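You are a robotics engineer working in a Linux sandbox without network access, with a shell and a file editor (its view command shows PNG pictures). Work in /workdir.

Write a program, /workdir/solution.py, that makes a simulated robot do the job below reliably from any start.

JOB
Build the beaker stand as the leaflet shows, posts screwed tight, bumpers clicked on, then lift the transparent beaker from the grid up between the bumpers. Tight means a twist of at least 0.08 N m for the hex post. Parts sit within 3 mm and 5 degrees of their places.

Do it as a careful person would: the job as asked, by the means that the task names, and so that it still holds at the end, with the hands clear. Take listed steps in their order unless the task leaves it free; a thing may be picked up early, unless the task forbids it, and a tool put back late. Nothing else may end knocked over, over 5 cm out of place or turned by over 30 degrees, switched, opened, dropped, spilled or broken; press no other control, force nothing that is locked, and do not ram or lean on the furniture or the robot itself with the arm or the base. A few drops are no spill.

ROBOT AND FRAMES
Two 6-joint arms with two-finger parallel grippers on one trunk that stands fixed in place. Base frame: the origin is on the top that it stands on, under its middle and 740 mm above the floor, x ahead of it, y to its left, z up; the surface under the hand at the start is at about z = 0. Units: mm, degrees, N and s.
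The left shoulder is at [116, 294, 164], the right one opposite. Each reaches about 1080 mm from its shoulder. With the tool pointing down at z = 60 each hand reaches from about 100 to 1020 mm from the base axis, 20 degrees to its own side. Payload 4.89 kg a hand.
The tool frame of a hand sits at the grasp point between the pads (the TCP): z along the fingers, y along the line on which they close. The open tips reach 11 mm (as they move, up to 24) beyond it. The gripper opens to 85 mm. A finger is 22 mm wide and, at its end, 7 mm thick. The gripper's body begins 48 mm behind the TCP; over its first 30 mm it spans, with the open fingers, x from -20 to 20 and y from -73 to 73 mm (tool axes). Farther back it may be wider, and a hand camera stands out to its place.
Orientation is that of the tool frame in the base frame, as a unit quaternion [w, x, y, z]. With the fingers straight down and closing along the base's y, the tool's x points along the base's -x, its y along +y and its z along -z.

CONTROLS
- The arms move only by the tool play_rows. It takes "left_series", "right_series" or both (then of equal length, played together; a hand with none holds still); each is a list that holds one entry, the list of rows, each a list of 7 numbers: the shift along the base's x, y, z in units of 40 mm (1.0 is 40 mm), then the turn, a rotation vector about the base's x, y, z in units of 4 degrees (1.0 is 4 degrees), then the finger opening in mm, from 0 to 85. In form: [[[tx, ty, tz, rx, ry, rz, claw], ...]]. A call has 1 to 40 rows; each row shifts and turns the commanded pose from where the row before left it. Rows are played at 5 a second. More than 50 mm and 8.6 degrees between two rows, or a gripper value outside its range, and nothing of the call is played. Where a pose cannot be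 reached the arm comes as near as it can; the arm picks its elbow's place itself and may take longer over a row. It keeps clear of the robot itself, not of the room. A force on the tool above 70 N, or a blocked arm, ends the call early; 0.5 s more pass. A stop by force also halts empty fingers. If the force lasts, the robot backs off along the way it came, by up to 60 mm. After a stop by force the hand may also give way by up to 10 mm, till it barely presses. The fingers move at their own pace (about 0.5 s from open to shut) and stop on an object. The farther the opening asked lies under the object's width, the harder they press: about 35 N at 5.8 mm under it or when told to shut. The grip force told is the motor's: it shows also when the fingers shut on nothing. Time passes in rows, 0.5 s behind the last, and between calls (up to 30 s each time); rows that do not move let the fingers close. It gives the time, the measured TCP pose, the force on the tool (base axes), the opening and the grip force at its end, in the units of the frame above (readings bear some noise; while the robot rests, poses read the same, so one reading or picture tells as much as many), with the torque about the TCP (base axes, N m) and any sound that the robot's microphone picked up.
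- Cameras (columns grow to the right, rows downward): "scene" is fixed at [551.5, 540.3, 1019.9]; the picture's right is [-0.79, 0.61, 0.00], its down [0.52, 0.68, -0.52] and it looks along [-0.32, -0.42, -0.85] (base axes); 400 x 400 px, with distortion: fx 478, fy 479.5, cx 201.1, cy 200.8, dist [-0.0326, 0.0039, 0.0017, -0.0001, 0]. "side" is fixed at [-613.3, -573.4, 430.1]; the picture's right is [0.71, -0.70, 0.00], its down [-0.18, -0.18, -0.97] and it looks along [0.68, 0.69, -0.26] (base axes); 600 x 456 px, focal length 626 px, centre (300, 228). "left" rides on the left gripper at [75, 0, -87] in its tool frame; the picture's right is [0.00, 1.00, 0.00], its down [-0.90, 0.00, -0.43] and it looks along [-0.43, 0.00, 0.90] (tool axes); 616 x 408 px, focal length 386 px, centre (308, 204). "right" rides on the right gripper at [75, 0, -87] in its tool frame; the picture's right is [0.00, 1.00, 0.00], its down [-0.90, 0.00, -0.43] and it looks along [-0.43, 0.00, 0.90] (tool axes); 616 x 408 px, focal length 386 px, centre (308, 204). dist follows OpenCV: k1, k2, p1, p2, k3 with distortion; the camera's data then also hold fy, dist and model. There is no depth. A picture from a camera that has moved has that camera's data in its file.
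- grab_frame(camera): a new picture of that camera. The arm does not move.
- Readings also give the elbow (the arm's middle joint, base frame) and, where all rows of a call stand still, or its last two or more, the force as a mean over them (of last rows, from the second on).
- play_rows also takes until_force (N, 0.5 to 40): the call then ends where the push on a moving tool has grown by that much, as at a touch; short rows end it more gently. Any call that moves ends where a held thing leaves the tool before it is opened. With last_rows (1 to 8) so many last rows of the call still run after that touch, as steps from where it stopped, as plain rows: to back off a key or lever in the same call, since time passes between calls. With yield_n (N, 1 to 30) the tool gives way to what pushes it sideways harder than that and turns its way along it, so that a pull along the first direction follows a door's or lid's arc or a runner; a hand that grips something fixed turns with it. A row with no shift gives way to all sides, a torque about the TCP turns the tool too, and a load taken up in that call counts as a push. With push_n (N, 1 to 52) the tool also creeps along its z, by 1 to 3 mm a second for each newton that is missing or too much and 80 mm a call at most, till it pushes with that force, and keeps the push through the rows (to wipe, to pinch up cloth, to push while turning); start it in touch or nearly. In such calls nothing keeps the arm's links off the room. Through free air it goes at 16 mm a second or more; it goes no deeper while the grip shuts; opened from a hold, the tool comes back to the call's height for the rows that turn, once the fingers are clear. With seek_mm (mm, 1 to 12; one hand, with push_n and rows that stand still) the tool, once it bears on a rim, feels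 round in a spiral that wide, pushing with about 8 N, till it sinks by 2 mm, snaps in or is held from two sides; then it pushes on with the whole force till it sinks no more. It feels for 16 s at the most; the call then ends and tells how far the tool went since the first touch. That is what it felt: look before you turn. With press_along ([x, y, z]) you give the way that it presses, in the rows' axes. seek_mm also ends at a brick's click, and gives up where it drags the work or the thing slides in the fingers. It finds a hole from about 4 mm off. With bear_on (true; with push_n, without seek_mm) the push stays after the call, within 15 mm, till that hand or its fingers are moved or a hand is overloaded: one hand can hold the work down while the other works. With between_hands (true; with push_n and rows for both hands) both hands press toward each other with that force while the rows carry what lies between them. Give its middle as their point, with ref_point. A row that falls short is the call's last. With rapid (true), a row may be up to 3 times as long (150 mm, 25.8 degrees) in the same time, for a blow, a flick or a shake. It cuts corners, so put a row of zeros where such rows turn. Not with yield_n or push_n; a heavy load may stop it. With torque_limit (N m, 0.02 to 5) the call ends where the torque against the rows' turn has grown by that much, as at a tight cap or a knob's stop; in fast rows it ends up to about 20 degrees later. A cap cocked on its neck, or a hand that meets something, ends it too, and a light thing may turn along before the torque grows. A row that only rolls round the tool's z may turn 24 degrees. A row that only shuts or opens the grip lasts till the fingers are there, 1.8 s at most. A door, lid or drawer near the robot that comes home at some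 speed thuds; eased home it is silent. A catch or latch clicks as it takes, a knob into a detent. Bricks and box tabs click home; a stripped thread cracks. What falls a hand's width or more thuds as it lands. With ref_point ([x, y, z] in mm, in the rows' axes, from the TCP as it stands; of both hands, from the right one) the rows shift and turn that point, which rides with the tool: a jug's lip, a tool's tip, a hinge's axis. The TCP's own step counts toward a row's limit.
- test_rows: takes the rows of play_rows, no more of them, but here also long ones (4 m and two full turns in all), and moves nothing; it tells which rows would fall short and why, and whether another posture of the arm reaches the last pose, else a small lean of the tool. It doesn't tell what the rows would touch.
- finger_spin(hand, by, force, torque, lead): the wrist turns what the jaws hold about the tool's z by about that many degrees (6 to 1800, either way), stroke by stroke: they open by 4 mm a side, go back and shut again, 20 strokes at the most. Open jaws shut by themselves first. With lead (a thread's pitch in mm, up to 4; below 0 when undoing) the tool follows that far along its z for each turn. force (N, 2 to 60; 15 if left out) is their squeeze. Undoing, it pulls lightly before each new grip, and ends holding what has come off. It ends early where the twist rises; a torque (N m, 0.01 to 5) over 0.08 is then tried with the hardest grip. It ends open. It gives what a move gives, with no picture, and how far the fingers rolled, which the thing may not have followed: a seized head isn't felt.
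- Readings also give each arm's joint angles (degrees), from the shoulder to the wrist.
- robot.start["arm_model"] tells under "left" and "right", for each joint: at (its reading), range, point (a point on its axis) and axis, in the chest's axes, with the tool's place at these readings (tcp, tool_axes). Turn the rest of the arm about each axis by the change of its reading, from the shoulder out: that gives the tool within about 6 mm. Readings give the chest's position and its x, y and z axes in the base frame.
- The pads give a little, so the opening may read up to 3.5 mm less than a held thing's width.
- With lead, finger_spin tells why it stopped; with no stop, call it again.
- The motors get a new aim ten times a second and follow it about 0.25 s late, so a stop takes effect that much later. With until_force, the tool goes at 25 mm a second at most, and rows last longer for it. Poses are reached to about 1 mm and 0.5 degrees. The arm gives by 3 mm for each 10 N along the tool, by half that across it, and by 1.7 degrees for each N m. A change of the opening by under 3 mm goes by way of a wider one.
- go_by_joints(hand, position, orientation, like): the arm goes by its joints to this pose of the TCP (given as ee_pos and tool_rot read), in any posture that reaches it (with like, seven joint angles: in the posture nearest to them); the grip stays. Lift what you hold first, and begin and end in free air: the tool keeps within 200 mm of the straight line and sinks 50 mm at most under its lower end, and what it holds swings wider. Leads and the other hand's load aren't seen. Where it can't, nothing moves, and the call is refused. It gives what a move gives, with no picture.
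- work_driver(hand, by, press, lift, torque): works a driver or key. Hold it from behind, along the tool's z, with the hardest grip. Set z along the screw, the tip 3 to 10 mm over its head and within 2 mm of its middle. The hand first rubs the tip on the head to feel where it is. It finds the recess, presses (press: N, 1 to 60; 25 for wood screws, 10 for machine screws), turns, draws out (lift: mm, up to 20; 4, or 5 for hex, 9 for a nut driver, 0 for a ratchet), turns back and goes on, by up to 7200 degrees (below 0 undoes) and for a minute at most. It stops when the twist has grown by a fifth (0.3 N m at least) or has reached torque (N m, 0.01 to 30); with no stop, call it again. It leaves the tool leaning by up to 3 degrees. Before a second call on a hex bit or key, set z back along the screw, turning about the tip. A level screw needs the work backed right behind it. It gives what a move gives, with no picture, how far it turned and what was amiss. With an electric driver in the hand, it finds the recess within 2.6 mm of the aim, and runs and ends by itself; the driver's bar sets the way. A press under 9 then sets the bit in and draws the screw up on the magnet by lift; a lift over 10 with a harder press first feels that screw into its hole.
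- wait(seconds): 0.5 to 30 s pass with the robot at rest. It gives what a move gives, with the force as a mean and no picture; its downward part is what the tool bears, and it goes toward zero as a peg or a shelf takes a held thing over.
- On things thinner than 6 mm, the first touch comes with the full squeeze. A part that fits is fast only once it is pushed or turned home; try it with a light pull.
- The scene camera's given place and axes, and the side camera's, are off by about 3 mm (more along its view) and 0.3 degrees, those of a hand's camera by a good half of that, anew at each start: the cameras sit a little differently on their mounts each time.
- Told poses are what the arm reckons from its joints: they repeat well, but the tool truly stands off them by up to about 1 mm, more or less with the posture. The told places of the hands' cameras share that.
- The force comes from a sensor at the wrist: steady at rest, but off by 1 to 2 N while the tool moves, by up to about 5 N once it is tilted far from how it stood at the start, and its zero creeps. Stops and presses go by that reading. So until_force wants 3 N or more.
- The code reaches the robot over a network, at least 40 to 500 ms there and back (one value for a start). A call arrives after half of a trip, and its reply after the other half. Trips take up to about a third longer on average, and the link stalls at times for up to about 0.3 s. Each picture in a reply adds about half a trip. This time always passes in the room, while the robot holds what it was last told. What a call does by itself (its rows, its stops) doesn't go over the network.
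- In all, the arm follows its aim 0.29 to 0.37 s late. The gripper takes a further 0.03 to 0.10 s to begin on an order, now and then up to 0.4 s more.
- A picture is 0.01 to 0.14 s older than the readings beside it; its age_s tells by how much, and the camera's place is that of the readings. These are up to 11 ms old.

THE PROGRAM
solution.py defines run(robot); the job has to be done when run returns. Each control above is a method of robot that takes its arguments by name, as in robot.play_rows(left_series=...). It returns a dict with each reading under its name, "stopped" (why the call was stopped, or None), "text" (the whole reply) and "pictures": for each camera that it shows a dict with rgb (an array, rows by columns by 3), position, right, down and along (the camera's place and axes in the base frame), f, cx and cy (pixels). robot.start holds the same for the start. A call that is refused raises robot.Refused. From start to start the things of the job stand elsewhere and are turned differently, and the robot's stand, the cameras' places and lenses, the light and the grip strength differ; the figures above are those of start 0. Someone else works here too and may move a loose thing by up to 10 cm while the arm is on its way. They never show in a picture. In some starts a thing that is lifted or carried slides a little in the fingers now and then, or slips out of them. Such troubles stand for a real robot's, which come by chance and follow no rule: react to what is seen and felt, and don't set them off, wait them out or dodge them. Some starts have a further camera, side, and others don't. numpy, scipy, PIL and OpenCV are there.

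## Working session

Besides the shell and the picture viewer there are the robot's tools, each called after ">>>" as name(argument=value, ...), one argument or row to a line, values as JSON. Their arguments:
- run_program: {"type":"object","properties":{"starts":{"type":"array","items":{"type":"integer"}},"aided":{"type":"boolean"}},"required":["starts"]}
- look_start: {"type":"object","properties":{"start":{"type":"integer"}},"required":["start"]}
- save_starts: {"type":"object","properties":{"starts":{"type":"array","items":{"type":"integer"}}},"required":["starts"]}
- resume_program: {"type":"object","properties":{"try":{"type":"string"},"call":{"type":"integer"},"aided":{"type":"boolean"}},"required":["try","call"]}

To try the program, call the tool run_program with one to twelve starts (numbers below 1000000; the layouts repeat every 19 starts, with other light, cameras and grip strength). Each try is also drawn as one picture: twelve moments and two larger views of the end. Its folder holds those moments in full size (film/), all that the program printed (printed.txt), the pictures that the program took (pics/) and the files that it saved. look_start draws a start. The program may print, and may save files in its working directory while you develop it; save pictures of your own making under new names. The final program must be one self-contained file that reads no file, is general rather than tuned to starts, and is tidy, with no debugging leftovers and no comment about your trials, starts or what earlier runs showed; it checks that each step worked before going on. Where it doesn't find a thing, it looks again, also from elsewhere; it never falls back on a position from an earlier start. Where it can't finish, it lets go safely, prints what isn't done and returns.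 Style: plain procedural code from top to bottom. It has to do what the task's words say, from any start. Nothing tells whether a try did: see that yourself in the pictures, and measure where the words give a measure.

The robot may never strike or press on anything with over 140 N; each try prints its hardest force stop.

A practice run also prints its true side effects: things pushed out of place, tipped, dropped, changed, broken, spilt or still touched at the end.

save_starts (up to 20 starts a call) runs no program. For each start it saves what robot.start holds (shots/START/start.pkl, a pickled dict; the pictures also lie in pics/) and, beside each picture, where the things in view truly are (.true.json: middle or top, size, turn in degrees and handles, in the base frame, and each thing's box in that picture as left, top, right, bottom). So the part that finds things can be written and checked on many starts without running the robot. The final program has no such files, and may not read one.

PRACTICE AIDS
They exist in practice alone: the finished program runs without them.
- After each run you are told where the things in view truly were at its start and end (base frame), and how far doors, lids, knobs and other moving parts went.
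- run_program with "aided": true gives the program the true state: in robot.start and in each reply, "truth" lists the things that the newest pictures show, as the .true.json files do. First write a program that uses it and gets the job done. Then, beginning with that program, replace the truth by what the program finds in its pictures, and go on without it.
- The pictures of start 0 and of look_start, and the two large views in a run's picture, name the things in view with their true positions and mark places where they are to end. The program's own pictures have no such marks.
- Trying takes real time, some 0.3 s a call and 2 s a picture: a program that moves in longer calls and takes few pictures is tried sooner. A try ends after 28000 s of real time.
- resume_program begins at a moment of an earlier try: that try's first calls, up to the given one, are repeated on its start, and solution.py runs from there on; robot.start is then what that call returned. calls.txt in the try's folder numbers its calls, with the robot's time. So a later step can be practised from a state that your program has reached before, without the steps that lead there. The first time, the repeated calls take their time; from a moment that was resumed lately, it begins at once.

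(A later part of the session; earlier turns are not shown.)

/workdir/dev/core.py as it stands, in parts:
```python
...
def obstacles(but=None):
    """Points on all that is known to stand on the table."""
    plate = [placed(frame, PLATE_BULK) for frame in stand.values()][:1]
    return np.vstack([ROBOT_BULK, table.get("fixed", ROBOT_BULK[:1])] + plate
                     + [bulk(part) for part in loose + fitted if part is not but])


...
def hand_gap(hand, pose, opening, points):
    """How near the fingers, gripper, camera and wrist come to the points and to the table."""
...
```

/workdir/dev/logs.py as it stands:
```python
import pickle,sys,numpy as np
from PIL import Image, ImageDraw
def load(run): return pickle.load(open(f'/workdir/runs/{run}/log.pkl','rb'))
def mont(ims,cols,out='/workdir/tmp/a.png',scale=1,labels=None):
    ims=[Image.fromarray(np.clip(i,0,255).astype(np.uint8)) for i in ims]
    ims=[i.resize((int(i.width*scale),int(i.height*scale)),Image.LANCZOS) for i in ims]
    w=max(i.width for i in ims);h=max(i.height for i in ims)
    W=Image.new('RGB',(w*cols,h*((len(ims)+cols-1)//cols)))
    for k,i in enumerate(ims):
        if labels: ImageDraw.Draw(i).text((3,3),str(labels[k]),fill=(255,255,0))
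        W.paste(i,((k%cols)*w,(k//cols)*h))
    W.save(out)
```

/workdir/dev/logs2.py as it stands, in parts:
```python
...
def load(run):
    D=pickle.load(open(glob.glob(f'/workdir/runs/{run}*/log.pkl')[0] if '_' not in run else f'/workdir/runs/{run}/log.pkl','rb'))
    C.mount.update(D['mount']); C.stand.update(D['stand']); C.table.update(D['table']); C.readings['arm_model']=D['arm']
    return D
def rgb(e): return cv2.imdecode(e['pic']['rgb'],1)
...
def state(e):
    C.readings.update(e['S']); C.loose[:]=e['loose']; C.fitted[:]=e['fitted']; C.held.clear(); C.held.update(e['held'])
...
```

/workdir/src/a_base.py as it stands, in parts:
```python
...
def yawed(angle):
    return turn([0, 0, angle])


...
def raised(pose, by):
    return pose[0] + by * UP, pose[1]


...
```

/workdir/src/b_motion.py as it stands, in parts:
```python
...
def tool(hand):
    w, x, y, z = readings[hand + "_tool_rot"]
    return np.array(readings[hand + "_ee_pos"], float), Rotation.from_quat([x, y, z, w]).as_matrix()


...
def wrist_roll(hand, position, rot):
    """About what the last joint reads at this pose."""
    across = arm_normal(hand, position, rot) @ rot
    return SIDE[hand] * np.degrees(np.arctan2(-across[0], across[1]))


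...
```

```bash
cd /workdir && cat src/i_look.py src/j_work.py; cat dev/hook.py dev.sh dev/logs2.py
```

```text
# ------------------------------------------------------------ taking stock

SURE = {"hex post": 0.2, "spacer": 0.2, "bumper": 0.25, "plain deck": 0.24, "pinned deck": 0.24, "beaker": 0.18}


def find_stand(robot):
    """Finds the base plate and sets each hand's camera and reckoning by it."""
    for x, y in ((380, -40), (320, 40), (320, -140), (440, 40), (440, -140), (380, 180), (380, -260)):
        travel(robot, "left", camera_pose([x, y, 0], 420, 0), OPEN)
        frame = plate_in(look(robot, "left"), (x - 50, y))
        if frame is not None:
            break
    else:
        raise Trouble("the base plate is nowhere to be seen")
    for hand in HANDS:
        park(robot, OTHER[hand])
        views = []
        for yaw, lean in ((0, 0), (80, 0), (-80, 0), (-80, 25), (0, 25), (80, 25)):
            travel(robot, hand, camera_pose(placed(frame, [0, -10, 0]), 265, yaw, lean), OPEN)
            views.append(look(robot, hand))
        calibrate(hand, views, frame)


def is_missing(kind):
    return len(STEPS[kind]["places"]) - sum(part["kind"] == kind for part in fitted)


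def floors_near(middle, reach):
    """The heights of the faces that a part may rest on."""
    decks = [part["frame"][0] for part in loose + fitted if part["kind"] in DECKS]
    return [0.0, 6.0, PLATE_TOP] + [deck[2] for deck in decks if apart(deck, middle) < min(reach, 100) + 70]


def map_table(views):
    """Notes where the table is bare, and raises a bank where something large stands beyond the
    stand: leaning back if it is pale like the leaflet, upright like a bin if it is not."""
    cells = lifted(mesh(np.arange(100, 800, 8.0), np.arange(-700, 700, 8.0)))
    green, pale = (np.array([sample(view["colours"][name], project(view, cells)) for view in views])
                   for name in ("table", "steel"))
    seen = (green[..., 1] > 0.9).sum(axis=0)
    table["bare"] = cells[(green[..., 0].sum(axis=0) > 0.6 * seen) & (seen > 0)]
    table["taken"] = cells[(green[..., 0].sum(axis=0) <= 0.6 * seen) | (seen == 0)]
    covered = (seen > 0) & (green[..., 0].max(axis=0) < 0.5) & (cells[..., 0] > stand["left"][0][0] + 115)
    for deck in loose:
        if deck["kind"] in DECKS:
            covered &= np.abs(within(deck["frame"], cells)[..., :2]).max(axis=-1) > 85
    covered = cv2.morphologyEx(covered.astype(np.uint8), cv2.MORPH_OPEN, np.ones((5, 9), np.uint8))
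    count, labels = cv2.connectedComponents(covered)
    points = [ROBOT_BULK[:1]]
    for label in range(1, count):
        own = labels == label
        depth = 8.0 * np.cumsum(own, axis=0)
        if pale[..., 0].sum(axis=0)[own].sum() > 0.5 * seen[own].sum():
            points.append((cells + np.minimum(1.75 * depth, 270)[..., None] * UP)[own & (depth < 200)])
        else:
            points += [cells[own & (depth < 120)] + z * UP for z in range(10, 140, 20)]
    table["fixed"] = np.vstack(points)


def take_stock(views, middle, reach):
    """Replaces what is known of the loose parts within reach of the middle by what the views show."""
    def is_near(part):
        return apart(middle_of(part) if part["kind"] in SMALL else part["frame"][0], middle) < reach

    spots = grid(*(np.arange(at - reach, at + reach, 2.5) for at in middle[:2]))
    spots = spots[(np.linalg.norm(spots - middle[:2], axis=1) < reach + 15) & (spots[:, 0] > 20)]
    spots = spots[np.any([shown(view, lifted(spots, 20)) for view in views], axis=0)]
    found = []
    if any(is_missing(kind) for kind in DECKS):
        heights = [18.0] + [PLATE_TOP + 63 * k for k in (1, 2) if apart(middle, stand["left"][0]) < reach + 70]
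        found += find_decks(views, middle, reach + 100, heights)
    if is_missing("beaker"):
        found += find_beaker(views, spots, (0, PLATE_TOP, 31, PLATE_TOP + 126))
    for kind in SMALL:
        if is_missing(kind):
            found += find_parts(views, kind, spots, floors_near(middle, reach), 10 if reach > 300 else 5)
    loose[:] = [part for part in loose if not is_near(part)]
    built = cKDTree(np.vstack([ROBOT_BULK] + [bulk(part) for part in fitted]))
    for part in sorted(found, key=lambda part: (part["kind"] in SMALL, -part["score"])):
        if part["score"] > SURE[part["kind"]] and is_missing(part["kind"]) and is_near(part):
            others = [bulk(other) for other in loose if other["kind"] != "beaker" or part["kind"] == "beaker"]
            if part["kind"] not in SMALL:
                loose[:] = [other for other in loose if other["kind"] != part["kind"]
                            or other["score"] > part["score"] + 0.1] + [part]
            elif np.median(built.query(axis_points(part))[0]) > 11.5 or (
                    part["frame"][0][2] > 70 and not is_upright(part)):
                loose.append(part)
    loose[:] = [part for part in loose if part["kind"] not in SMALL] + distinct(
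        [part for part in loose if part["kind"] in SMALL])


def survey(robot, again=0):
    """Looks over the whole table; each further time from other places and at another angle."""
    views, middle = [], stand["left"][0]
    yaw, lean, shift = ((0, 0, 0), (30, 15, 50), (-30, 15, -30))[again % 3]
    for hand, lanes in (("right", (-170, -340)), ("left", (360, 170, -20))):
        park(robot, OTHER[hand])
        for k, y in enumerate(lanes):
            for x in (170, 330, 490)[::(-1) ** k]:
                pose = camera_pose([x + shift, middle[1] + y + shift, 0], 400, yaw, lean)
                if in_reach(robot, hand, [pose]):
                    travel(robot, hand, pose, OPEN)
                    views.append(look(robot, hand))
    take_stock(views, middle, 620)
    if "fixed" not in table:
        map_table(views)


def views_around(robot, hand, target, distance, count=3):
    """Pictures of the target from sides as different as the room around it allows."""
    park(robot, OTHER[hand])
    points, options = obstacles(), []
    screens = cKDTree(np.vstack([ROBOT_BULK] + [bulk(part) for part in fitted]))
    for yaw in range(0, 360, 15):
        for further in range(0, 160, 40):
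            pose = camera_pose(target, distance + further, yaw, CAMERA_LEAN)
            if abs(wrist_roll(hand, *pose)) < 165 and hand_gap(hand, pose, OPEN, points) > 20:
                sight = np.linspace(target, placed(pose, CAMERA_AT), 60)[8:]
                worth = (1 - further / 300) * (1.0 if screens.query(sight)[0].min() > 9 else 0.1)
                options.append((worth, yaw, pose))
                break
    chosen = []
    while options and len(chosen) < count:
        worth = [each * min([110 - abs(wrapped(yaw)) / 20] + [abs(wrapped(yaw - other)) for other, _ in chosen])
                 for each, yaw, _ in options]
        _, yaw, pose = options.pop(int(np.argmax(worth)))
        if in_reach(robot, hand, [pose]):
            chosen.append((yaw, pose))
    if len(chosen) < 2:
        raise Trouble(f"the {hand} hand finds no place to look from")
    poses = sorted((pose for _, pose in chosen), key=lambda pose: wrist_roll(hand, *pose))
    views = []
    for pose in poses[::-1 if wrist_roll(hand, *tool(hand)) > 0 else 1]:
        travel(robot, hand, pose, OPEN)
        views.append(look(robot, hand))
    return views


def match(views, kind, origins, rots, layer):
    if kind in DECKS:
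        return deck_match(views, origins, rots, layer)
    if kind == "beaker":
        return beaker_match(views, origins, rots, layer)
    return outline_match(views, kind, origins, rots, layer)


def resighted(views, part, spread, pivot=0.0):
    """The part where the views show it best, after changes like the rows of the spread."""
    frame, _ = best_pose(lambda o, r: match(views, part["kind"], o, r, "soft"), part["frame"], spread, pivot, 6, 100)
    frame, score = best_pose(lambda o, r: match(views, part["kind"], o, r, "sharp"), frame, spread / 3, pivot, 8, 100)
    return dict(part, frame=frame, score=score)


# --------------------------------------------------------------- picking up

WIDTH = {"hex post": 19.0, "spacer": 18.0, "bumper": 16.5, "plain deck": 3.0, "pinned deck": 3.0, "beaker": 20.0}
LEVEL_SHIFTS = np.eye(6)[[0, 1, 5]]


def centre_of(part):
    return middle_of(part) if part["kind"] in SMALL else placed(part["frame"], 60 * UP * (part["kind"] == "beaker"))


def is_fallen(part):
    return part["kind"] in SMALL and not is_upright(part)


def standing_grips(kind, pad):
    """Tool poses in a small part's frame that take it from its tip, the pads' middle this high."""
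    for spin in range(30, 390, 60) if kind == "hex post" else range(0, 360, 15):
        for pitch in (0, -12, 12, -24, 24):
            rot = yawed(spin) @ turn([0, pitch, 0]) @ DOWN
            yield ((pad + abs(pitch) / 6) * UP - 15 * rot[:, 2], rot), abs(pitch) / 4


def grips(part):
    """The tool poses that take hold of the part, each with a cost."""
    kind, frame = part["kind"], part["frame"]
    if kind in DECKS:
        local = [((yawed(side) @ [DECK_HALF - TAB_THICK / 2, along, 26.5], yawed(side + flip) @ DOWN), abs(along) / 4)
                 for side in (0, 180) for flip in (-90, 90) for along in (0, -14, 14)]
    elif kind == "beaker":
        local = [((HANDLE_FOOT + 36 * UP, yawed(flip) @ DOWN), cost) for flip, cost in ((180, 0), (0, 3))]
    elif is_upright(part):
        local = standing_grips(kind, 13.0 if kind == "bumper" else 39.0)
    else:
        frame, local = (frame[0], along_axes(frame[1][:, 2])), []
        for flip, pitch, roll, deep in grid((0, 180), (0, -15, 15), (0, -12, 12), (6.5, 3.5)):
            rot = yawed(roll) @ turn([0, 90 + pitch, 0]) @ yawed(flip)
            spot = UP * (-3.5 if kind == "bumper" else 13.0)
            local.append(((spot - (25 - deep) * rot[:, 2], rot), abs(pitch) / 4 + abs(roll) / 4 + 6.5 - deep))
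    return [(joined(frame, pose), cost) for pose, cost in local]


def take_hold(robot, hand, part, opening):
    """Shuts the fingers on the part and checks that it is between them."""
    width = set_jaws(robot, hand, 0)
    if not 0.8 * WIDTH[part["kind"]] - 1 < width < WIDTH[part["kind"]] + 4:
        set_jaws(robot, hand, opening)
        raise Trouble(f"the fingers did not shut on the {part['kind']}")
    origin, rot = joined(inverse(tool(hand)), part["frame"])
    if part["kind"] in SMALL:
        axis = unit(rot[:, 2] * [1, 0, 1])
        origin, rot = origin * [1, 0, 1], turn(np.degrees(np.cross(rot[:, 2], axis))) @ rot
    held[hand] = dict(part, frame=(origin, rot), width=width)


def pick_up(robot, hand, part):
    kind = part["kind"]
    opening = WIDTH[kind] + 16
    park(robot, OTHER[hand])
    grip = best_hold(robot, hand, grips(part), (opening, WIDTH[kind]), obstacles(but=part))
    if grip is None:
        return False
    travel(robot, hand, raised(grip, 70), opening)
    again = resighted([look(robot, hand)], part, LEVEL_SHIFTS * 1.5, 0 if kind not in SMALL else 30)
    if again["score"] < 0.7 * SURE[kind] or apart(centre_of(again), centre_of(part)) > 5:
        raise Trouble(f"the {kind} is no longer where it was seen")
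    grip = grip[0] + centre_of(again) - centre_of(part), grip[1]
    frame = part["frame"][0] + centre_of(again) - centre_of(part), part["frame"][1]
    move(robot, hand, [raised(grip, 65)])
    move(robot, hand, [backed(grip, 25), grip], step=5, until_force=6)
    take_hold(robot, hand, dict(part, frame=frame), opening)
    loose[:] = [other for other in loose if other is not part]
    move(robot, hand, [raised(tool(hand), 25)], step=6)
    return True


def check_hold(robot, hand):
    """Looks at the held part and notes how it has slid in the fingers."""
    pose, part = tool(hand), held[hand]
    view = look(robot, hand)


def hand_over(robot, hand):
    """Passes a part that was picked up lying to the other hand, which takes it from its tip."""
    taker, kind = OTHER[hand], held[hand]["kind"]
    axis = unit([0, -SIDE[hand], 1])
    own = held[hand]["frame"][1][:, 2]
    rots = [Rotation.align_vectors([axis, (sense, 0, 0)], [own, (0, 1, 0)])[0].as_matrix() for sense in (-1, 1)]
    meeting = np.array([stand[hand][0][0] + 60, 0, 250])
    travel(robot, hand, (meeting, min(rots, key=lambda rot: rot[2, 2])))
    check_hold(robot, hand)
    part = dict(held[hand], frame=joined(tool(hand), held[hand]["frame"]))
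    options = [joined(part["frame"], pose) for pose, cost in
               standing_grips(kind, 19.0 if kind == "bumper" else 39.0) if cost == 0]
    grip = max(options, key=lambda pose: pose[1][:, 0] @ tool(hand)[1][:, 2])
    opening = WIDTH[kind] + 16
    set_jaws(robot, taker, opening)
    move(robot, taker, [raised(backed(grip, 200), 40), backed(grip, 70)])
    again = resighted([look(robot, taker)], part, np.eye(6)[:3] * 1.0, 30)
    grip = grip[0] + again["frame"][0] - part["frame"][0], grip[1]
    move(robot, taker, [backed(grip, 65)])
    move(robot, taker, [grip], step=4, until_force=5)
    take_hold(robot, taker, again, opening)
    del held[hand]
    set_jaws(robot, hand, opening)
    move(robot, hand, [backed(tool(hand), 120)], step=15)
    park(robot, hand)
    return taker


def fetch(robot, part):
    """Takes a close look at the part and picks it up. Returns the hand that holds it."""
    kind, spot = part["kind"], centre_of(part)
    first = "left" if spot[1] > (stand["left"][0][1] - 40) / 2 else "right"
    take_stock(views_around(robot, first, spot, 230 if kind in SMALL else 280), spot, 130)
    near = [other for other in loose if other["kind"] == kind and apart(centre_of(other), spot) < 25]
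    if not near:
        raise Trouble(f"a closer look shows no {kind} there")
    part = min(near, key=lambda other: apart(centre_of(other), spot))
    for hand in (first, OTHER[first]):
        if pick_up(robot, hand, part):
            return hand_over(robot, hand) if is_fallen(part) else hand
    raise Trouble(f"there is no room to take hold of the {kind}")


# -------------------------------------------------------------- setting down

def lower(robot, hand, distance):
    """Goes down that far, or until the hand meets something."""
    return play(robot, hand, [[0, 0, -1 / 40, 0, 0, 0, 0]] * int(np.ceil(distance)), until_force=4)


def let_go(robot, hand):
    set_jaws(robot, hand, held.pop(hand)["width"] + 12)


def hover_over(robot, hand, goals, height):
    """Carries the held part to that height over one of the goal frames and returns that frame."""
    width = held[hand]["width"]
    poses = [joined(goal, inverse(held[hand]["frame"])) for goal in goals]
    pose = best_hold(robot, hand, [(pose, 0) for pose in poses], (width + 12, width), obstacles())
    if pose is None:
        raise Trouble(f"there is no room to set the {held[hand]['kind']} down")
    travel(robot, hand, raised(pose, height + 12))
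    goal = next(goal for goal, each in zip(goals, poses) if each is pose)
    check_hold(robot, hand)
    move(robot, hand, [raised(joined(goal, inverse(held[hand]["frame"])), height)], step=8, degrees=3)
    return goal


def put_aside(robot, hand):
    """Stands the held part on a bare stretch of the table."""
    kind = held[hand]["kind"]
    spots = table["bare"][(table["bare"][:, 0] > 200) & (np.abs(table["bare"][:, 1]) < 450)]
    room = np.minimum(cKDTree(obstacles()[:, :2]).query(spots[:, :2])[0], cKDTree(table["taken"]).query(spots)[0] + 15)
    worth = np.minimum(room, 70 if kind in SMALL else 120) - np.linalg.norm(spots - tool(hand)[0], axis=1) / 30
    spot = spots[np.argmax(worth)] + DECK_THICK * UP * (kind in DECKS)
    goal = hover_over(robot, hand, [(spot, yawed(angle)) for angle in range(0, 360, 30)], 15)
    lower(robot, hand, 20)
    loose.append(dict(kind=kind, frame=goal, score=1.0))
    let_go(robot, hand)
    move(robot, hand, [raised(tool(hand), 80)], step=15)


def seat(robot, hand, place):
    """Lowers the held part onto its place, feeling for the stud or the pins if it meets their ends."""
    kind = held[hand]["kind"]
    step = STEPS[kind]
    goals = [joined(stand[hand], (lifted(place, step["height"]), yawed(angle))) for angle in step["turns"]]

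    def still_to_go():
        return placed(tool(hand), held[hand]["frame"][0])[2] - goal[0][2]

    for _ in range(3):
        goal = hover_over(robot, hand, goals, step["peg"] + 5)
        allowed = 7.0 if kind == "hex post" else 4.0
        heard = lower(robot, hand, step["peg"] + 8)["text"]
        if kind != "beaker" and still_to_go() > allowed:
            heard += play(robot, hand, still(hand, 4), push_n=8, press_along=[0, 0, -1])["text"]
        if kind in SMALL and still_to_go() > allowed:
            heard += play(robot, hand, still(hand, 3), push_n=8, seek_mm=4, press_along=[0, 0, -1])["text"]
        if still_to_go() < allowed:
            return goal, "snap" in heard
        move(robot, hand, [raised(tool(hand), 25)], step=8)
    raise Trouble(f"the {kind} does not go down onto its place")


def screw_tight(robot, hand, goal):
    """Turns the hex post that the hand has just set on its stud until the twist rises."""
    foot, axis = joined(tool(hand), held[hand]["frame"])[0], held[hand]["frame"][1][:, 2]
    askew = axis[2] > -0.999 or apart(foot, tool(hand)[0]) > 1.5
    let_go(robot, hand)
    if askew:
        move(robot, hand, [((foot + goal[0]) / 2 + 56 * UP, yawed(lean_and_yaw(tool(hand)[1])[1]) @ DOWN)],
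             step=3, degrees=3)
    rolled = 0.0
    for _ in range(3):
        reply = noted(robot.finger_spin(hand=hand, by=1260, force=15, torque=0.15, lead=1.25))
        jaws[hand] = reply[hand + "_opening"]
        rolled += abs(float(reply.get("fingers rolled", 0)))
        if "twist" in reply["text"]:
            return rolled > 600
    return False


def press_home(robot, hand, goal):
    """Presses on a bumper's head with shut fingers, until it clicks."""
    top = goal[0] + KINDS["bumper"]["length"] * UP
    rot = yawed(lean_and_yaw(tool(hand)[1])[1]) @ DOWN
    move(robot, hand, [(top + 50 * UP, rot)], step=10)
    set_jaws(robot, hand, 0)
    move(robot, hand, [(top + 38 * UP, rot)])
    lower(robot, hand, 16)
    play(robot, hand, still(hand, 5), push_n=15)
    return tool(hand)[0][2] - tip_reach(0) - top[2] < 2.5


def fit(robot, hand):
    """Builds the held part into the stand."""
    kind = held[hand]["kind"]
    taken = [tuple(part["place"]) for part in fitted if part["kind"] == kind]
    about = cKDTree(np.vstack([ROBOT_BULK] + [bulk(part) for part in loose])[:, :2])
    place = max((place for place in STEPS[kind]["places"] if tuple(place) not in taken),
                key=lambda place: min(about.query(placed(stand[hand], lifted(place))[:2])[0], 50))
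    goal, clicked = seat(robot, hand, place)
    if kind == "hex post":
        done = screw_tight(robot, hand, goal)
    else:
        let_go(robot, hand)
        done = kind != "bumper" or clicked or press_home(robot, hand, goal)
    move(robot, hand, [raised(tool(hand), 60)], step=12)
    if not done:
        raise Trouble(f"the {kind} is not fast")
    fitted.append(dict(kind=kind, frame=goal, place=place))


# ------------------------------------------------------------------ the job

def recover(robot):
    """After a mishap: empties the hands safely, raises them and looks at where they were."""
    for hand in HANDS:
        if hand in held and readings[hand + "_opening"] < 0.6 * held[hand]["width"]:
            del held[hand]
        if hand in held:
            put_aside(robot, hand)
    for hand in HANDS:
        spot = tool(hand)[0]
        if abs(spot[1]) < 590:
            move(robot, hand, [(at_height(spot, max(spot[2], 260)), tool(hand)[1])], step=20)


def next_part(robot, kind):
    """The loose part of this kind to take next: a standing one first, and one close to the stand."""
    for again in range(1, 4):
        parts = sorted((part for part in loose if part["kind"] == kind), key=lambda part: -part["score"])
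        if parts:
            return min(parts[:is_missing(kind)],
                       key=lambda part: (is_fallen(part), apart(centre_of(part), stand["left"][0])))
        survey(robot, again)
    raise Trouble(f"no {kind} is to be seen")


def build(robot, kind):
    for _ in range(4 + 3 * is_missing(kind)):
        if not is_missing(kind):
            return
        try:
            fit(robot, fetch(robot, next_part(robot, kind)))
        except (Trouble, robot.Refused) as trouble:
            print("Trying again:", trouble)
            recover(robot)
    raise Trouble(f"too many tries with the {kind}")


def run(robot):
    noted(robot.start)
    try:
        for hand in HANDS:
            park(robot, hand)
        find_stand(robot)
        survey(robot)
        for kind in STEPS:
            build(robot, kind)
    except (Trouble, robot.Refused) as trouble:
        print("Stopped:", trouble)
    for hand in HANDS:
        park(robot, hand)
    missing = [f"{is_missing(kind)} x {kind}" for kind in STEPS if is_missing(kind)]
    print("Not done: " + ", ".join(missing) if missing else "The stand is built and the beaker stands on it.")


# ======================= dev logging =======================
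import pickle, time, sys, traceback
np.set_printoptions(precision=1, suppress=True)
_LOG=[]; _CALLS=[0]; _STACK=[]
def _p(*a): print('[%d]'%_CALLS[0],*a,flush=True)
def _fmt(part):
    f=part['frame']; return '%s %s t%.0f y%.0f s%.2f'%(part['kind'],centre_of(part).round(1),tilt(f[1][:,2]),heading(f[1][:,0]),part.get('score',0))
class _R:
    def __init__(s,r): s.r=r; s.start=r.start; s.Refused=r.Refused
    def __getattr__(s,n):
        def f(**k):
            _CALLS[0]+=1
            r=getattr(s.r,n)(**k)
            if n=='grab_frame':
                h=k['camera']; pic=dict(r['pictures'][h]); pic['rgb']=cv2.imencode('.jpg',np.asarray(pic['rgb']),[cv2.IMWRITE_JPEG_QUALITY,97,cv2.IMWRITE_JPEG_SAMPLING_FACTOR,cv2.IMWRITE_JPEG_SAMPLING_FACTOR_444])[1]
                _LOG.append(dict(call=_CALLS[0],hand=h,pic=pic,truth=r.get('truth'),stack=list(_STACK),S={a:b for a,b in readings.items() if a not in('pictures','truth','text')},held=dict(held),fitted=list(fitted),loose=list(loose)))
            elif n=='test_rows':
                if 'every row' not in r['text']: _p('  test:',r['text'].replace('\n',' | ')[:150])
            else:
                h='left' if 'left_series' in k or k.get('hand')=='left' else 'right'
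                extra=[l[:70] for l in r['text'].split('\n') if l and not l.startswith(('clock','left_','right_','chest')) and 'joints allow' not in l]
                if extra: _p('  ',_STACK[-1:],h[0],r[h+'_ee_pos'],'F',r[h+'_force'],'o',r[h+'_opening'],extra)
            return r
        return f
def _wrap(name,before=None,after=None):
    g=globals()[name]
    def w(*a,**k):
        _STACK.append(name)
        try:
            if before: before(*a,**k)
            r=g(*a,**k)
            if after: after(r,*a,**k)
            return r
        finally: _STACK.pop()
    globals()[name]=w
def _held(hand):
    f=held[hand]['frame']; return '%s %s ax %s w%.1f'%(held[hand]['kind'],f[0],np.round(f[1][:,2],3).tolist(),held[hand]['width'])
def _tool(hand):
    p,R=tool(hand); l,y=lean_and_yaw(R); return '%s %s lean %s yaw %.0f'%(hand,p,l[:2],y)
def _state(*a,**k):
    _STATES[_CALLS[0]]=pickle.dumps(dict(mount=mount,stand=stand,table=table,loose=loose,fitted=fitted,held=held,jaws=jaws,arm=readings['arm_model']))
_STATES={}
_wrap('find_stand',None,lambda r,robot:_p('stand',[(h,stand[h][0],round(heading(stand[h][1][:,0]),2)) for h in HANDS]))
_wrap('survey',lambda robot,*a:_p('SURVEY',a))
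_wrap('take_stock',None,lambda r,views,middle,reach:_p('stock cpu%.0f'%time.process_time(),'; '.join(_fmt(p) for p in loose if apart(centre_of(p),middle)<reach)))
_wrap('fetch',lambda robot,part:(_state(),_p('FETCH t%.0f'%readings['clock'],_fmt(part))))
_wrap('resighted',None,lambda r,views,part,*a:_p('  resighted',_fmt(r),'moved',centre_of(r)-centre_of(part)))
_wrap('take_hold',None,lambda r,robot,hand,*a:_p('  hold',_tool(hand),_held(hand)))
_wrap('seat',lambda robot,hand,place:_p('  seat',place),lambda r,robot,hand,place:_p('  seated',_tool(hand),'off',placed(tool(hand),held[hand]['frame'][0])-r[0][0],r[1]))
for _n in ('views_around','pick_up','check_hold','hand_over','put_aside','screw_tight','press_home','recover','lower','hover_over','verify','clear_the_way','set_down'):
    if _n in globals(): _wrap(_n,(lambda n:lambda *a,**k:_p('  '+n))(_n) if _n in('hand_over','put_aside','press_home','recover','verify') else None)
_run=run
def run(robot):
    R=_R(robot)
    try:
        if 'RESUME' in globals():
            st=pickle.loads(RESUME); noted(robot.start); readings['arm_model']=st['arm']; _CALLS[0]=RESUME_AT
            for n in ('mount','stand','table','held','jaws'): globals()[n].update(st[n])
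            loose[:]=st['loose']; fitted[:]=st['fitted']
            noted(R.wait(seconds=0.5))
            globals()['find_stand']=lambda r:None
            sv=survey
            globals()['survey']=lambda r,*a:sv(r,*a) if a else None
            pk=park; n=[0]
            def park2(r,h):
                n[0]+=1
                if n[0]>2: pk(r,h)
            globals()['park']=park2
        _run(R)
    finally:
        pickle.dump(dict(log=_LOG,mount=mount,stand=stand,table=table,states=_STATES,arm=readings.get('arm_model')),open('log.pkl','wb'))
        print('cpu %.0f pictures %d calls %d'%(time.process_time(),len(_LOG),_CALLS[0]))
        print('\n'*1300)
#!/bin/bash
# dev.sh [RUN CALL]: solution.py = sources + logging hook (+ saved state to resume from)
cd /workdir; ./build.sh; cat dev/core.py dev/hook.py > solution.py
if [ -n "$1" ]; then python3 - "$1" "$2" <<'P'
import sys,pickle
D=pickle.load(open(f'/workdir/runs/{sys.argv[1]}/log.pkl','rb'))
import zlib,base64
open('/workdir/solution.py','a').write('\nimport zlib,base64\nRESUME=zlib.decompress(base64.b64decode(%r))\nRESUME_AT=%s\n'%(base64.b64encode(zlib.compress(D['states'][int(sys.argv[2])])),sys.argv[2]))
P
fi
python3 -c "import ast;ast.parse(open('/workdir/solution.py').read())" && python3 -c "import runpy;runpy.run_path('/workdir/solution.py')"
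import sys; sys.path.insert(0,'/workdir/dev')
import pickle,numpy as np,cv2,glob
import core as C
from logs import mont
np.set_printoptions(precision=1,suppress=True)
def load(run):
    D=pickle.load(open(glob.glob(f'/workdir/runs/{run}*/log.pkl')[0] if '_' not in run else f'/workdir/runs/{run}/log.pkl','rb'))
    C.mount.update(D['mount']); C.stand.update(D['stand']); C.table.update(D['table']); C.readings['arm_model']=D['arm']
    return D
def rgb(e): return cv2.imdecode(e['pic']['rgb'],1)
def view(e):
    pic=dict(e['pic'],rgb=rgb(e)); h=e['hand']; C.readings.update(e['S'])
    return C.with_edges(C.view_of(h,{'pictures':{h:pic}}),e['S'][h+'_opening'])
def state(e):
    C.readings.update(e['S']); C.loose[:]=e['loose']; C.fitted[:]=e['fitted']; C.held.clear(); C.held.update(e['held'])
def between(D,a,b): return [e for e in D['log'] if a<=e['call']<=b]
if __name__=='__main__':
    D=load(sys.argv[1]); E=between(D,int(sys.argv[2]),int(sys.argv[3]))
    n=len(E); mont([rgb(e) for e in E],min(n,3 if n<10 else 4),scale=0.75 if n<10 else 0.55,labels=['%d %s'%(e['call'],e['stack'][-1:]) for e in E])
    for e in E:
        if len(sys.argv)>4: print(e['call'],[(t['centre'],t['yaw'],t['tilt']) for t in e['truth'] or [] if sys.argv[4] in t['name']])
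```

```bash
cd /workdir && grep -v '^$' runs/015_start11/printed.txt | tail -n 75 | cut -c1-260; ls runs/015_start11; cat tmp/tab.py; python3 tmp/tab.py 11
```

```text
[215]   resighted plain deck [403.9 337.7  19.3] t0 y-154 s0.51 moved [-0.4 -0.2  0. ]
[218]   hold left [342.2 308.6  45.4] lean [-0.1  0.1] yaw -65 plain deck [-0.3 68.3 25.9] ax [-0.001, -0.005, -1.0] w2.9
[219]   seat [0. 0.]
[224]    ['lower'] l [299.7, -0.8, 102.5] F [-0.5, 0.1, 0.0] o 2.9 ['stopped in row 24 (left hand): the force on the tool changed by as muc']
[224]   seated left [299.7  -0.8 102.5] lean [-0.1 -0.1] yaw -90 off [-0.2 -0.3  1.1] False
[226] FETCH t848 spacer [479.6  49.1  34.4] t0 y0 s0.37
[235] stock cpu49 spacer [479.7  48.8  34.1] t0 y0 s0.48; spacer [539.4  66.7  34.2] t0 y0 s0.48; spacer [493.8 -13.6  34. ] t0 y0 s0.45
[238]   resighted spacer [479.6  49.   34.1] t0 y0 s0.46 moved [-0.1  0.2  0. ]
[241]   hold left [479.5  48.8  53.2] lean [-0.3 -0.1] yaw 0 spacer [ 0.   0.  53.6] ax [-0.002, -0.0, -1.0] w17.9
[242]   seat [ 50.8 -50.8]
[247]    ['lower'] l [418.8, -51.3, 129.0] F [-0.5, 0.7, 0.9] o 17.9 ['stopped in row 21 (left hand): the force on the tool changed by as muc']
[247]   seated left [418.8 -51.3 129. ] lean [-0.1 -0.2] yaw -45 off [ 0.   0.4 -0.1] False
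[249] FETCH t898 spacer [493.8 -13.6  34. ] t0 y0 s0.45
[258] stock cpu51 spacer [539.6  66.9  34.5] t0 y0 s0.51; spacer [494.  -13.3  34. ] t0 y0 s0.50; spacer [385.  -33.2  50.7] t0 y0 s0.26
[261]   resighted spacer [493.8 -13.5  34. ] t0 y1 s0.44 moved [-0.2 -0.2  0. ]
[264]   hold left [494.2 -13.4  54.5] lean [ 0. -0.] yaw -30 spacer [ 0.3 -0.  55. ] ax [0.0, 0.0, -1.0] w17.6
[265]   seat [50.8 50.8]
[270]    ['lower'] l [419.8, 50.0, 130.6] F [-0.6, -0.1, 0.9] o 17.6 ['stopped in row 21 (left hand): the force on the tool changed by as muc']
[270]   seated left [419.8  50.  130.6] lean [ 0. -0.] yaw -30 off [0.4 0.3 0.1] False
[272] FETCH t948 spacer [539.6  66.9  34.5] t0 y0 s0.51
[281] stock cpu53 spacer [539.2  66.9  34.1] t0 y0 s0.49
[284]   resighted spacer [539.2  66.9  34.1] t0 y-3 s0.46 moved [ 0.1 -0.   0. ]
[287]   hold left [539.   66.7  53.9] lean [ 0. -0.] yaw -30 spacer [-0.1  0.  54.3] ax [0.0, 0.0, -1.0] w17.9
[288]   seat [-50.8 -50.8]
[293]    ['lower'] l [317.8, -51.6, 129.8] F [-0.7, 0.3, 0.8] o 17.9 ['stopped in row 21 (left hand): the force on the tool changed by as muc']
[293]   seated left [317.8 -51.6 129.8] lean [ 0.1 -0. ] yaw -45 off [ 0.5 -0.  -0. ] False
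[295] FETCH t999 spacer [106.4 200.6  33.9] t0 y0 s0.34
[303]    ['views_around'] l [107.1, 219.6, 154.6] F [-0.9, -0.4, 0.1] o 85.1 ['left hand out of reach, approached as far as the arm can: row 18 (row ']
Trying again: the left hand stopped short: out of reach
[303]   recover
[304] FETCH t1020 spacer [106.4 200.6  33.9] t0 y0 s0.34
[307]   test: left hand would fall short: row 1, 2 (row 1: the arm would meet the robot's body; short by 9.0 mm and 0.0 degrees; no clear posture reaches the last p
[314] stock cpu55 spacer [106.  200.4  34.1] t0 y0 s0.51
[317]   resighted spacer [106.2 200.2  34.1] t0 y1 s0.43 moved [ 0.1 -0.3  0. ]
[320]   hold left [108.6 198.3  55.5] lean [8.8 8.8] yaw -45 spacer [-9.1 -0.  55.3] ax [0.215, -0.0, -0.977] w17.9
[321]   seat [-50.8  50.8]
[326]    ['lower'] l [320.0, 48.1, 131.4] F [-0.6, -0.3, 0.7] o 17.9 ['stopped in row 21 (left hand): the force on the tool changed by as muc']
[326]   seated left [320.   48.1 131.4] lean [8.8 8.9] yaw -45 off [ 0.2  0.2 -0. ] False
[328] FETCH t1070 pinned deck [ 433.4 -370.8   15.5] t10 y163 s0.47
[338] stock cpu57 pinned deck [ 433.3 -370.8   15.5] t9 y-17 s0.45
[341]   resighted pinned deck [ 433.7 -371.3   15.5] t9 y-17 s0.44 moved [ 0.4 -0.5  0. ]
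Trying again: the fingers did not shut on the pinned deck
[345]   recover
[346] FETCH t1116 pinned deck [ 433.3 -370.8   15.5] t9 y-17 s0.45
[355] stock cpu58 pinned deck [ 443.7 -462.5    4.1] t0 y-12 s0.54
Trying again: a closer look shows no pinned deck there
[355]   recover
[356] FETCH t1135 pinned deck [ 443.7 -462.5    4.1] t0 y-12 s0.54
[365] stock cpu58 pinned deck [ 443.7 -462.6    4.5] t0 y-12 s0.54
[368]   resighted pinned deck [ 443.7 -462.2    4.5] t0 y-12 s0.54 moved [0.1 0.4 0. ]
[371]   hold right [ 377.1 -448.    31.3] lean [0.4 0. ] yaw -102 pinned deck [-0.2 68.2 26.7] ax [0.002, -0.0, -1.0] w2.9
[372]   seat [0. 0.]
[378]    ['lower'] r [435.7, 0.3, 167.7] F [0.8, -0.5, -0.3] o 2.9 ['stopped in row 15 (right hand): the force on the tool changed by as mu']
[378]   seated right [435.7   0.3 167.7] lean [-0.3  0.2] yaw 90 off [ 0.1 -0.2  1.9] False
[380] FETCH t1196 bumper [238.4  25.1   9.6] t0 y0 s0.63
[390] stock cpu60 bumper [190.2  25.4   9.9] t0 y0 s0.61; bumper [211.1 -85.6  10. ] t0 y0 s0.61; bumper [238.5  25.2  10.2] t0 y0 s0.60
[393]   resighted bumper [238.7  25.7  10.2] t0 y-4 s0.48 moved [0.2 0.5 0. ]
[396]   hold left [238.5  25.5  26.8] lean [ 0.2 -0.3] yaw -30 bumper [-0.   0.  27.1] ax [-0.003, 0.0, -1.0] w16.8
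[397]   seat [ 0.  41.9]
Trying again: there is no room to set the bumper down
[397]   recover
[397]   put_aside
[402]    ['lower'] l [204.5, 107.4, 26.8] F [-1.1, -0.2, 1.2] o 16.8 ['stopped in row 17 (left hand): the force on the tool changed by as muc']
[405] FETCH t1256 bumper [211.1 -85.6  10. ] t0 y0 s0.61
[415] stock cpu62 bumper [189.5  26.6  11.2] t0 y0 s0.62; bumper [210.3 -84.2  11. ] t0 y0 s0.60; bumper [ 253.7 -187.7   10.1] t0 y0 s0.50
[418]   resighted bumper [210.7 -84.6  11. ] t0 y-3 s0.55 moved [ 0.4 -0.4  0. ]
[421]   hold right [211.  -85.4  28. ] lean [0.1 0. ] yaw 45 bumper [-0.3  0.  27.5] ax [-0.001, 0.0, -1.0] w16.8
[422]   seat [ 0.  41.9]
Trying again: there is no room to set the bumper down
[422]   recover
[422]   put_aside
Stopped: there is no room to set the bumper down
Not done: 4 x bumper, 1 x beaker
cpu 62 pictures 102 calls 423
--------------------------------------------------------------------------------------------------------------------------------------------------------------------------------------------------------------------------------------------------------------------
calls.txt
film
film.png
log.pkl
pics
printed.txt
solution.py
import json,glob,pickle,sys
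for i in map(int,sys.argv[1:]):
    T={}
    for f in glob.glob(f'shots/{i}/pics/*.true.json'):
        for t in json.load(open(f))['things']:
            T[(t['name'],tuple(t['centre']))]=t
    d=pickle.load(open(f'shots/{i}/start.pkl','rb'))
    print('==',i,'L',d['left_ee_pos'],'R',d['right_ee_pos'],'chest',d['chest position'],d['chest axes'][0], list(d['pictures']))
    by={}
    for k in sorted(T):
        t=T[k]
        s='(%d,%d,%d'%tuple(t['centre'])
        if t['name'] in('plain deck','pinned deck','small transparent beaker','hex post') or t['tilt']: s+=' y%d'%t['yaw']
        if t['tilt']: s+=' t%d z%s'%(t['tilt'],t['foot_top_z'])
        by.setdefault(t['name'],[]).append(s+')')
    for n in by: print('  ',n,' '.join(by[n]))
== 11 L [530.6, 183.8, 283.1] R [572.6, -241.4, 313.9] chest [0.2, -0.0, 164.0] [1.0, -0.0002, 0.0] ['scene', 'right', 'left', 'side']
   brass spacer (106,201,35) (479,50,35) (494,-13,35) (539,68,35)
   guide bumper (190,26,11) (211,-84,11) (238,26,11) (254,-187,11)
   hex post (286,145,44 y-90) (341,145,44 y-90) (396,145,44 y-90) (451,145,44 y-90)
   leaflet (674,-71,133)
   pinned deck (435,-371,20 y-107 t9 z[0.0, 40.0])
   plain deck (404,338,25 y-64)
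   small transparent beaker (353,-173,72 y35)
```

View /workdir/start0/pics/000_scene.png

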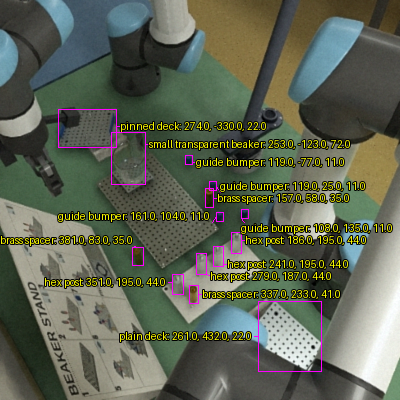

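```bash
cd /workdir && cat > tmp/d1.py <<'E'
import sys; sys.path.insert(0,'/workdir/dev')
from logs2 import *
from scipy.spatial import cKDTree
D=load('015_start11')
e=[e for e in D['log'] if e['call']<=421][-1]; state(e)
print(e['call'],C.tool('right'))
T=C.table
spots = T["bare"][(T["bare"][:, 0] > 200) & (np.abs(T["bare"][:, 1]) < 450)]
room = np.minimum(cKDTree(C.obstacles()[:, :2]).query(spots[:, :2])[0], cKDTree(T["taken"]).query(spots)[0] + 15)
worth = np.minimum(room, 70) - np.linalg.norm(spots - C.tool('right')[0], axis=1) / 30
k=np.argmax(worth); print(spots[k],room[k])
pts=C.obstacles()
for a in range(0,360,30):
    pose=(spots[k]+27.5*C.UP,C.yawed(a)@C.DOWN)
    print(a,round(C.wrist_roll('right',*pose)),[round(C.hand_gap('right',p,o,pts),1) for p,o in ((pose,28.8),(pose,16.8),(C.raised(pose,50),28.8))])
import matplotlib; 
E
python3 tmp/d1.py; cat > tmp/d2.py <<'E'
import sys; sys.path.insert(0,'/workdir/dev')
from logs2 import *
D=load(sys.argv[1]); T=C.table
e=D['log'][30]; state(e)
im=np.zeros((900,1500,3),np.uint8)
def px(p): return (int(750-p[1]),int(p[0]+30))
for p in T['bare']: cv2.circle(im,px(p),3,(0,90,0),-1)
for p in T['taken']: cv2.circle(im,px(p),2,(70,70,70),-1)
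P=C.obstacles(); P=P[np.argsort(P[:,2])]
for p in P: cv2.circle(im,px(p),2,(int(max(0,255-p[2])),int(min(255,60+p[2])),int(min(255,max(0,p[2]*2)))),-1)
cv2.imwrite('/workdir/tmp/a.png',cv2.resize(im,None,fx=.7,fy=.7,interpolation=cv2.INTER_AREA))
E
python3 tmp/d2.py 015_start11
```

```text
418 (array([209.4, -85.3,  98.7]), array([[-0.7, -0.7, -0. ],
       [-0.7,  0.7,  0. ],
       [-0. ,  0. , -1. ]]))
[ 204. -252.    0.] 73.07920962285218
0 14 [np.float64(-32.3), np.float64(-32.3), np.float64(17.6)]
30 -16 [np.float64(-32.3), np.float64(-32.3), np.float64(17.6)]
60 -46 [np.float64(-32.3), np.float64(-32.3), np.float64(17.6)]
90 -76 [np.float64(-32.3), np.float64(-32.3), np.float64(17.6)]
120 -106 [np.float64(-32.3), np.float64(-32.3), np.float64(17.6)]
150 -136 [np.float64(-32.3), np.float64(-32.3), np.float64(17.6)]
180 -166 [np.float64(-32.3), np.float64(-32.3), np.float64(17.6)]
210 164 [np.float64(-32.3), np.float64(-32.3), np.float64(17.6)]
240 134 [np.float64(-32.3), np.float64(-32.3), np.float64(17.6)]
270 104 [np.float64(-32.3), np.float64(-32.3), np.float64(17.6)]
300 74 [np.float64(-32.3), np.float64(-32.3), np.float64(17.6)]
330 44 [np.float64(-32.3), np.float64(-32.3), np.float64(17.6)]Traceback (most recent call last):
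  File "/workdir/tmp/d1.py", line 16, in <module>
    import matplotlib;
    ^^^^^^^^^^^^^^^^^
ModuleNotFoundError: No module named 'matplotlib'
```

View /workdir/tmp/a.png

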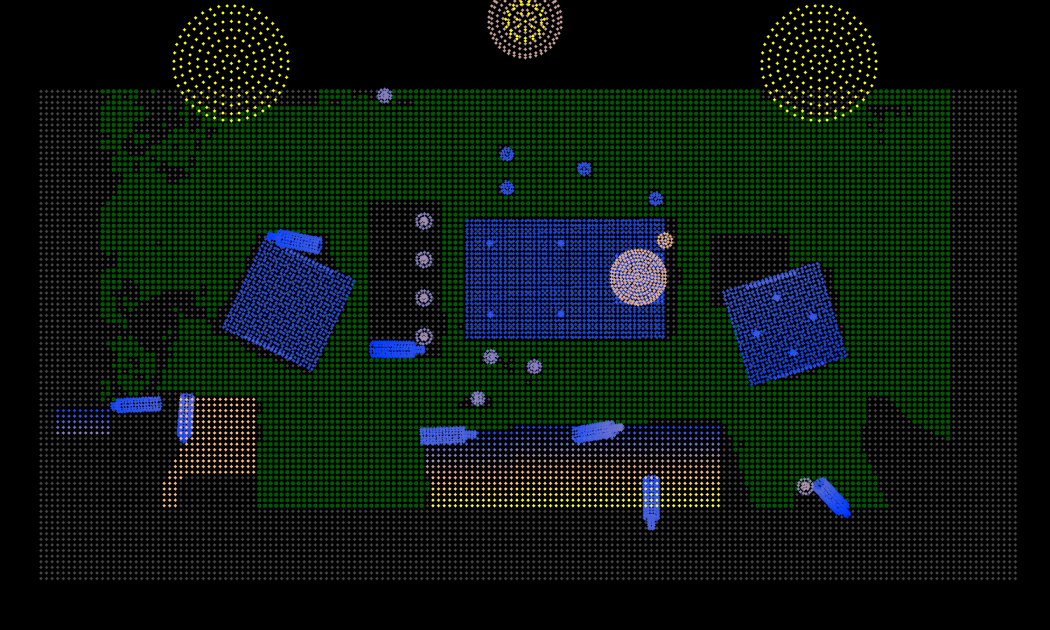

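```bash
cd /workdir && cat > tmp/d3.py <<'E'
import sys; sys.path.insert(0,'/workdir/dev')
from logs2 import *
D=load('015_start11')
E=[e for e in D['log'] if e['stack'][-1:]==['check_hold']]
print([ (e['call'],e['held'][e['hand']]['kind']) for e in E])
E=[E[i] for i in (0,2,4,5,8,9,10)]
mont([rgb(e) for e in E],3,scale=0.75,labels=[str(e['call']) for e in E])
print(E[0]['truth'][:2])
E
python3 tmp/d3.py; cat dev/viz.py dev/inhand.py | head -80
```

```text
[(94, 'hex post'), (119, 'hex post'), (146, 'hex post'), (195, 'hex post'), (222, 'plain deck'), (245, 'spacer'), (268, 'spacer'), (291, 'spacer'), (324, 'spacer'), (376, 'pinned deck'), (400, 'bumper')]
[{'name': 'brass spacer', 'centre': [494.0, -13.0, 35.0], 'size': [18.0, 18.0, 69.0], 'yaw': -84.0, 'tilt': 0, 'foot_top_z': [0.0, 69.0]}, {'name': 'brass spacer', 'centre': [539.0, 68.0, 35.0], 'size': [18.0, 18.0, 69.0], 'yaw': -77.0, 'tilt': 0, 'foot_top_z': [0.0, 69.0]}]
import numpy as np, cv2
def overlay(C,view,kind,frame,size=45,out=300,draw=True):
    mid=frame[0]+frame[1][:,2]*C.KINDS[kind]['length']/2
    c=C.project(view,mid); d=(mid-view['eye'])@view['axes'][2]
    half=size*view['f']/d; s=out/(2*half)
    M=np.array([[s,0,out/2-s*c[0]],[0,s,out/2-s*c[1]]])
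    im=cv2.warpAffine(view['rgb'],M,(out,out),flags=cv2.INTER_CUBIC).clip(0,255).astype(np.uint8)
    if not draw: return im
    ax=frame[1][:,2]; ac=C.unit(np.cross(ax,view['eye']-frame[0])+1e-6); F=np.stack([np.cross(ac,ax),ac,ax],1)
    sh=C.KINDS[kind]
    for E,R in [(sh['round'],F)]+([(sh['facets'],frame[1])] if 'facets' in sh else []):
        P=frame[0]+E[:,0]@R.T
        vis=(((E[:,2]@R.T)*(P-view['eye'])).sum(1)<0)|(((E[:,3]@R.T)*(P-view['eye'])).sum(1)<0)
        for p in C.project(view,P[vis]):
            q=M@[p[0],p[1],1]; cv2.circle(im,(int(q[0]*16),int(q[1]*16)),16,(255,0,0),-1,cv2.LINE_AA,4)
    return im
import sys; sys.path.insert(0,'/workdir/dev')
import core as C,pickle,time
from core import *
from logs import mont
from viz import overlay
np.set_printoptions(precision=1,suppress=True)
mount['right']=np.array([ 0.55,  0.64,  4.72,  0.  , -0.02,  0.02]);mount['left']=np.array([ 0.32, -0.18,  3.92, -0.03, -0.04, -0.  ])
ims=[]
for f,h,kind,z in [('005_start11/b0','left','hex post',54),('005_start11/c0','left','hex post',54),('005_start11/d0','left','hex post',54),('011_start11/s1','left','spacer',54),('011_start11/s2','left','spacer',54),('011_start11/s3','left','spacer',54),('012_start11/b1','right','bumper',28),('012_start11/b2','right','bumper',28),('012_start11/b3','right','bumper',28)]:
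    d=pickle.load(open('/workdir/runs/'+f+'.pkl','rb')); readings.update(d['S'])
    v=with_edges(view_of(h,{'pictures':{h:d['pic']}}),readings[h+'_opening']); T=tool(h)
    out=[]
    for dx,dz,dt in [(0,0,0),(3,0,0),(0,5,0),(0,0,8),(-3,-3,-8)]:
        R=T[1]@turn([0,dt,0]); fr=(T[0]+T[1]@[dx,0,dz]+R@[0,0,z],R@DOWN@yawed(90))
        spread=np.array([[*T[1][:,0]*2,0,0,0],[*T[1][:,2]*3,0,0,0],[0,0,0,*T[1][:,1]*5],[*T[1][:,1]*0.3,0,0,0]])
        fr,_=best_pose(lambda o,r:outline_match([v],kind,o,r,'soft'),fr,spread,z,8,200)
        fr,s=best_pose(lambda o,r:outline_match([v],kind,o,r),fr,spread/3,z)
        ax=fr[1][:,2]@T[1]
        out.append('%s %.1f s%.2f'%(within(T,fr[0]),np.degrees(np.arctan2(ax[0],-ax[2])),s))
    print(f,' | '.join(out))
    ims.append(overlay(C,v,kind,fr,45,400))
mont(ims,5)
```

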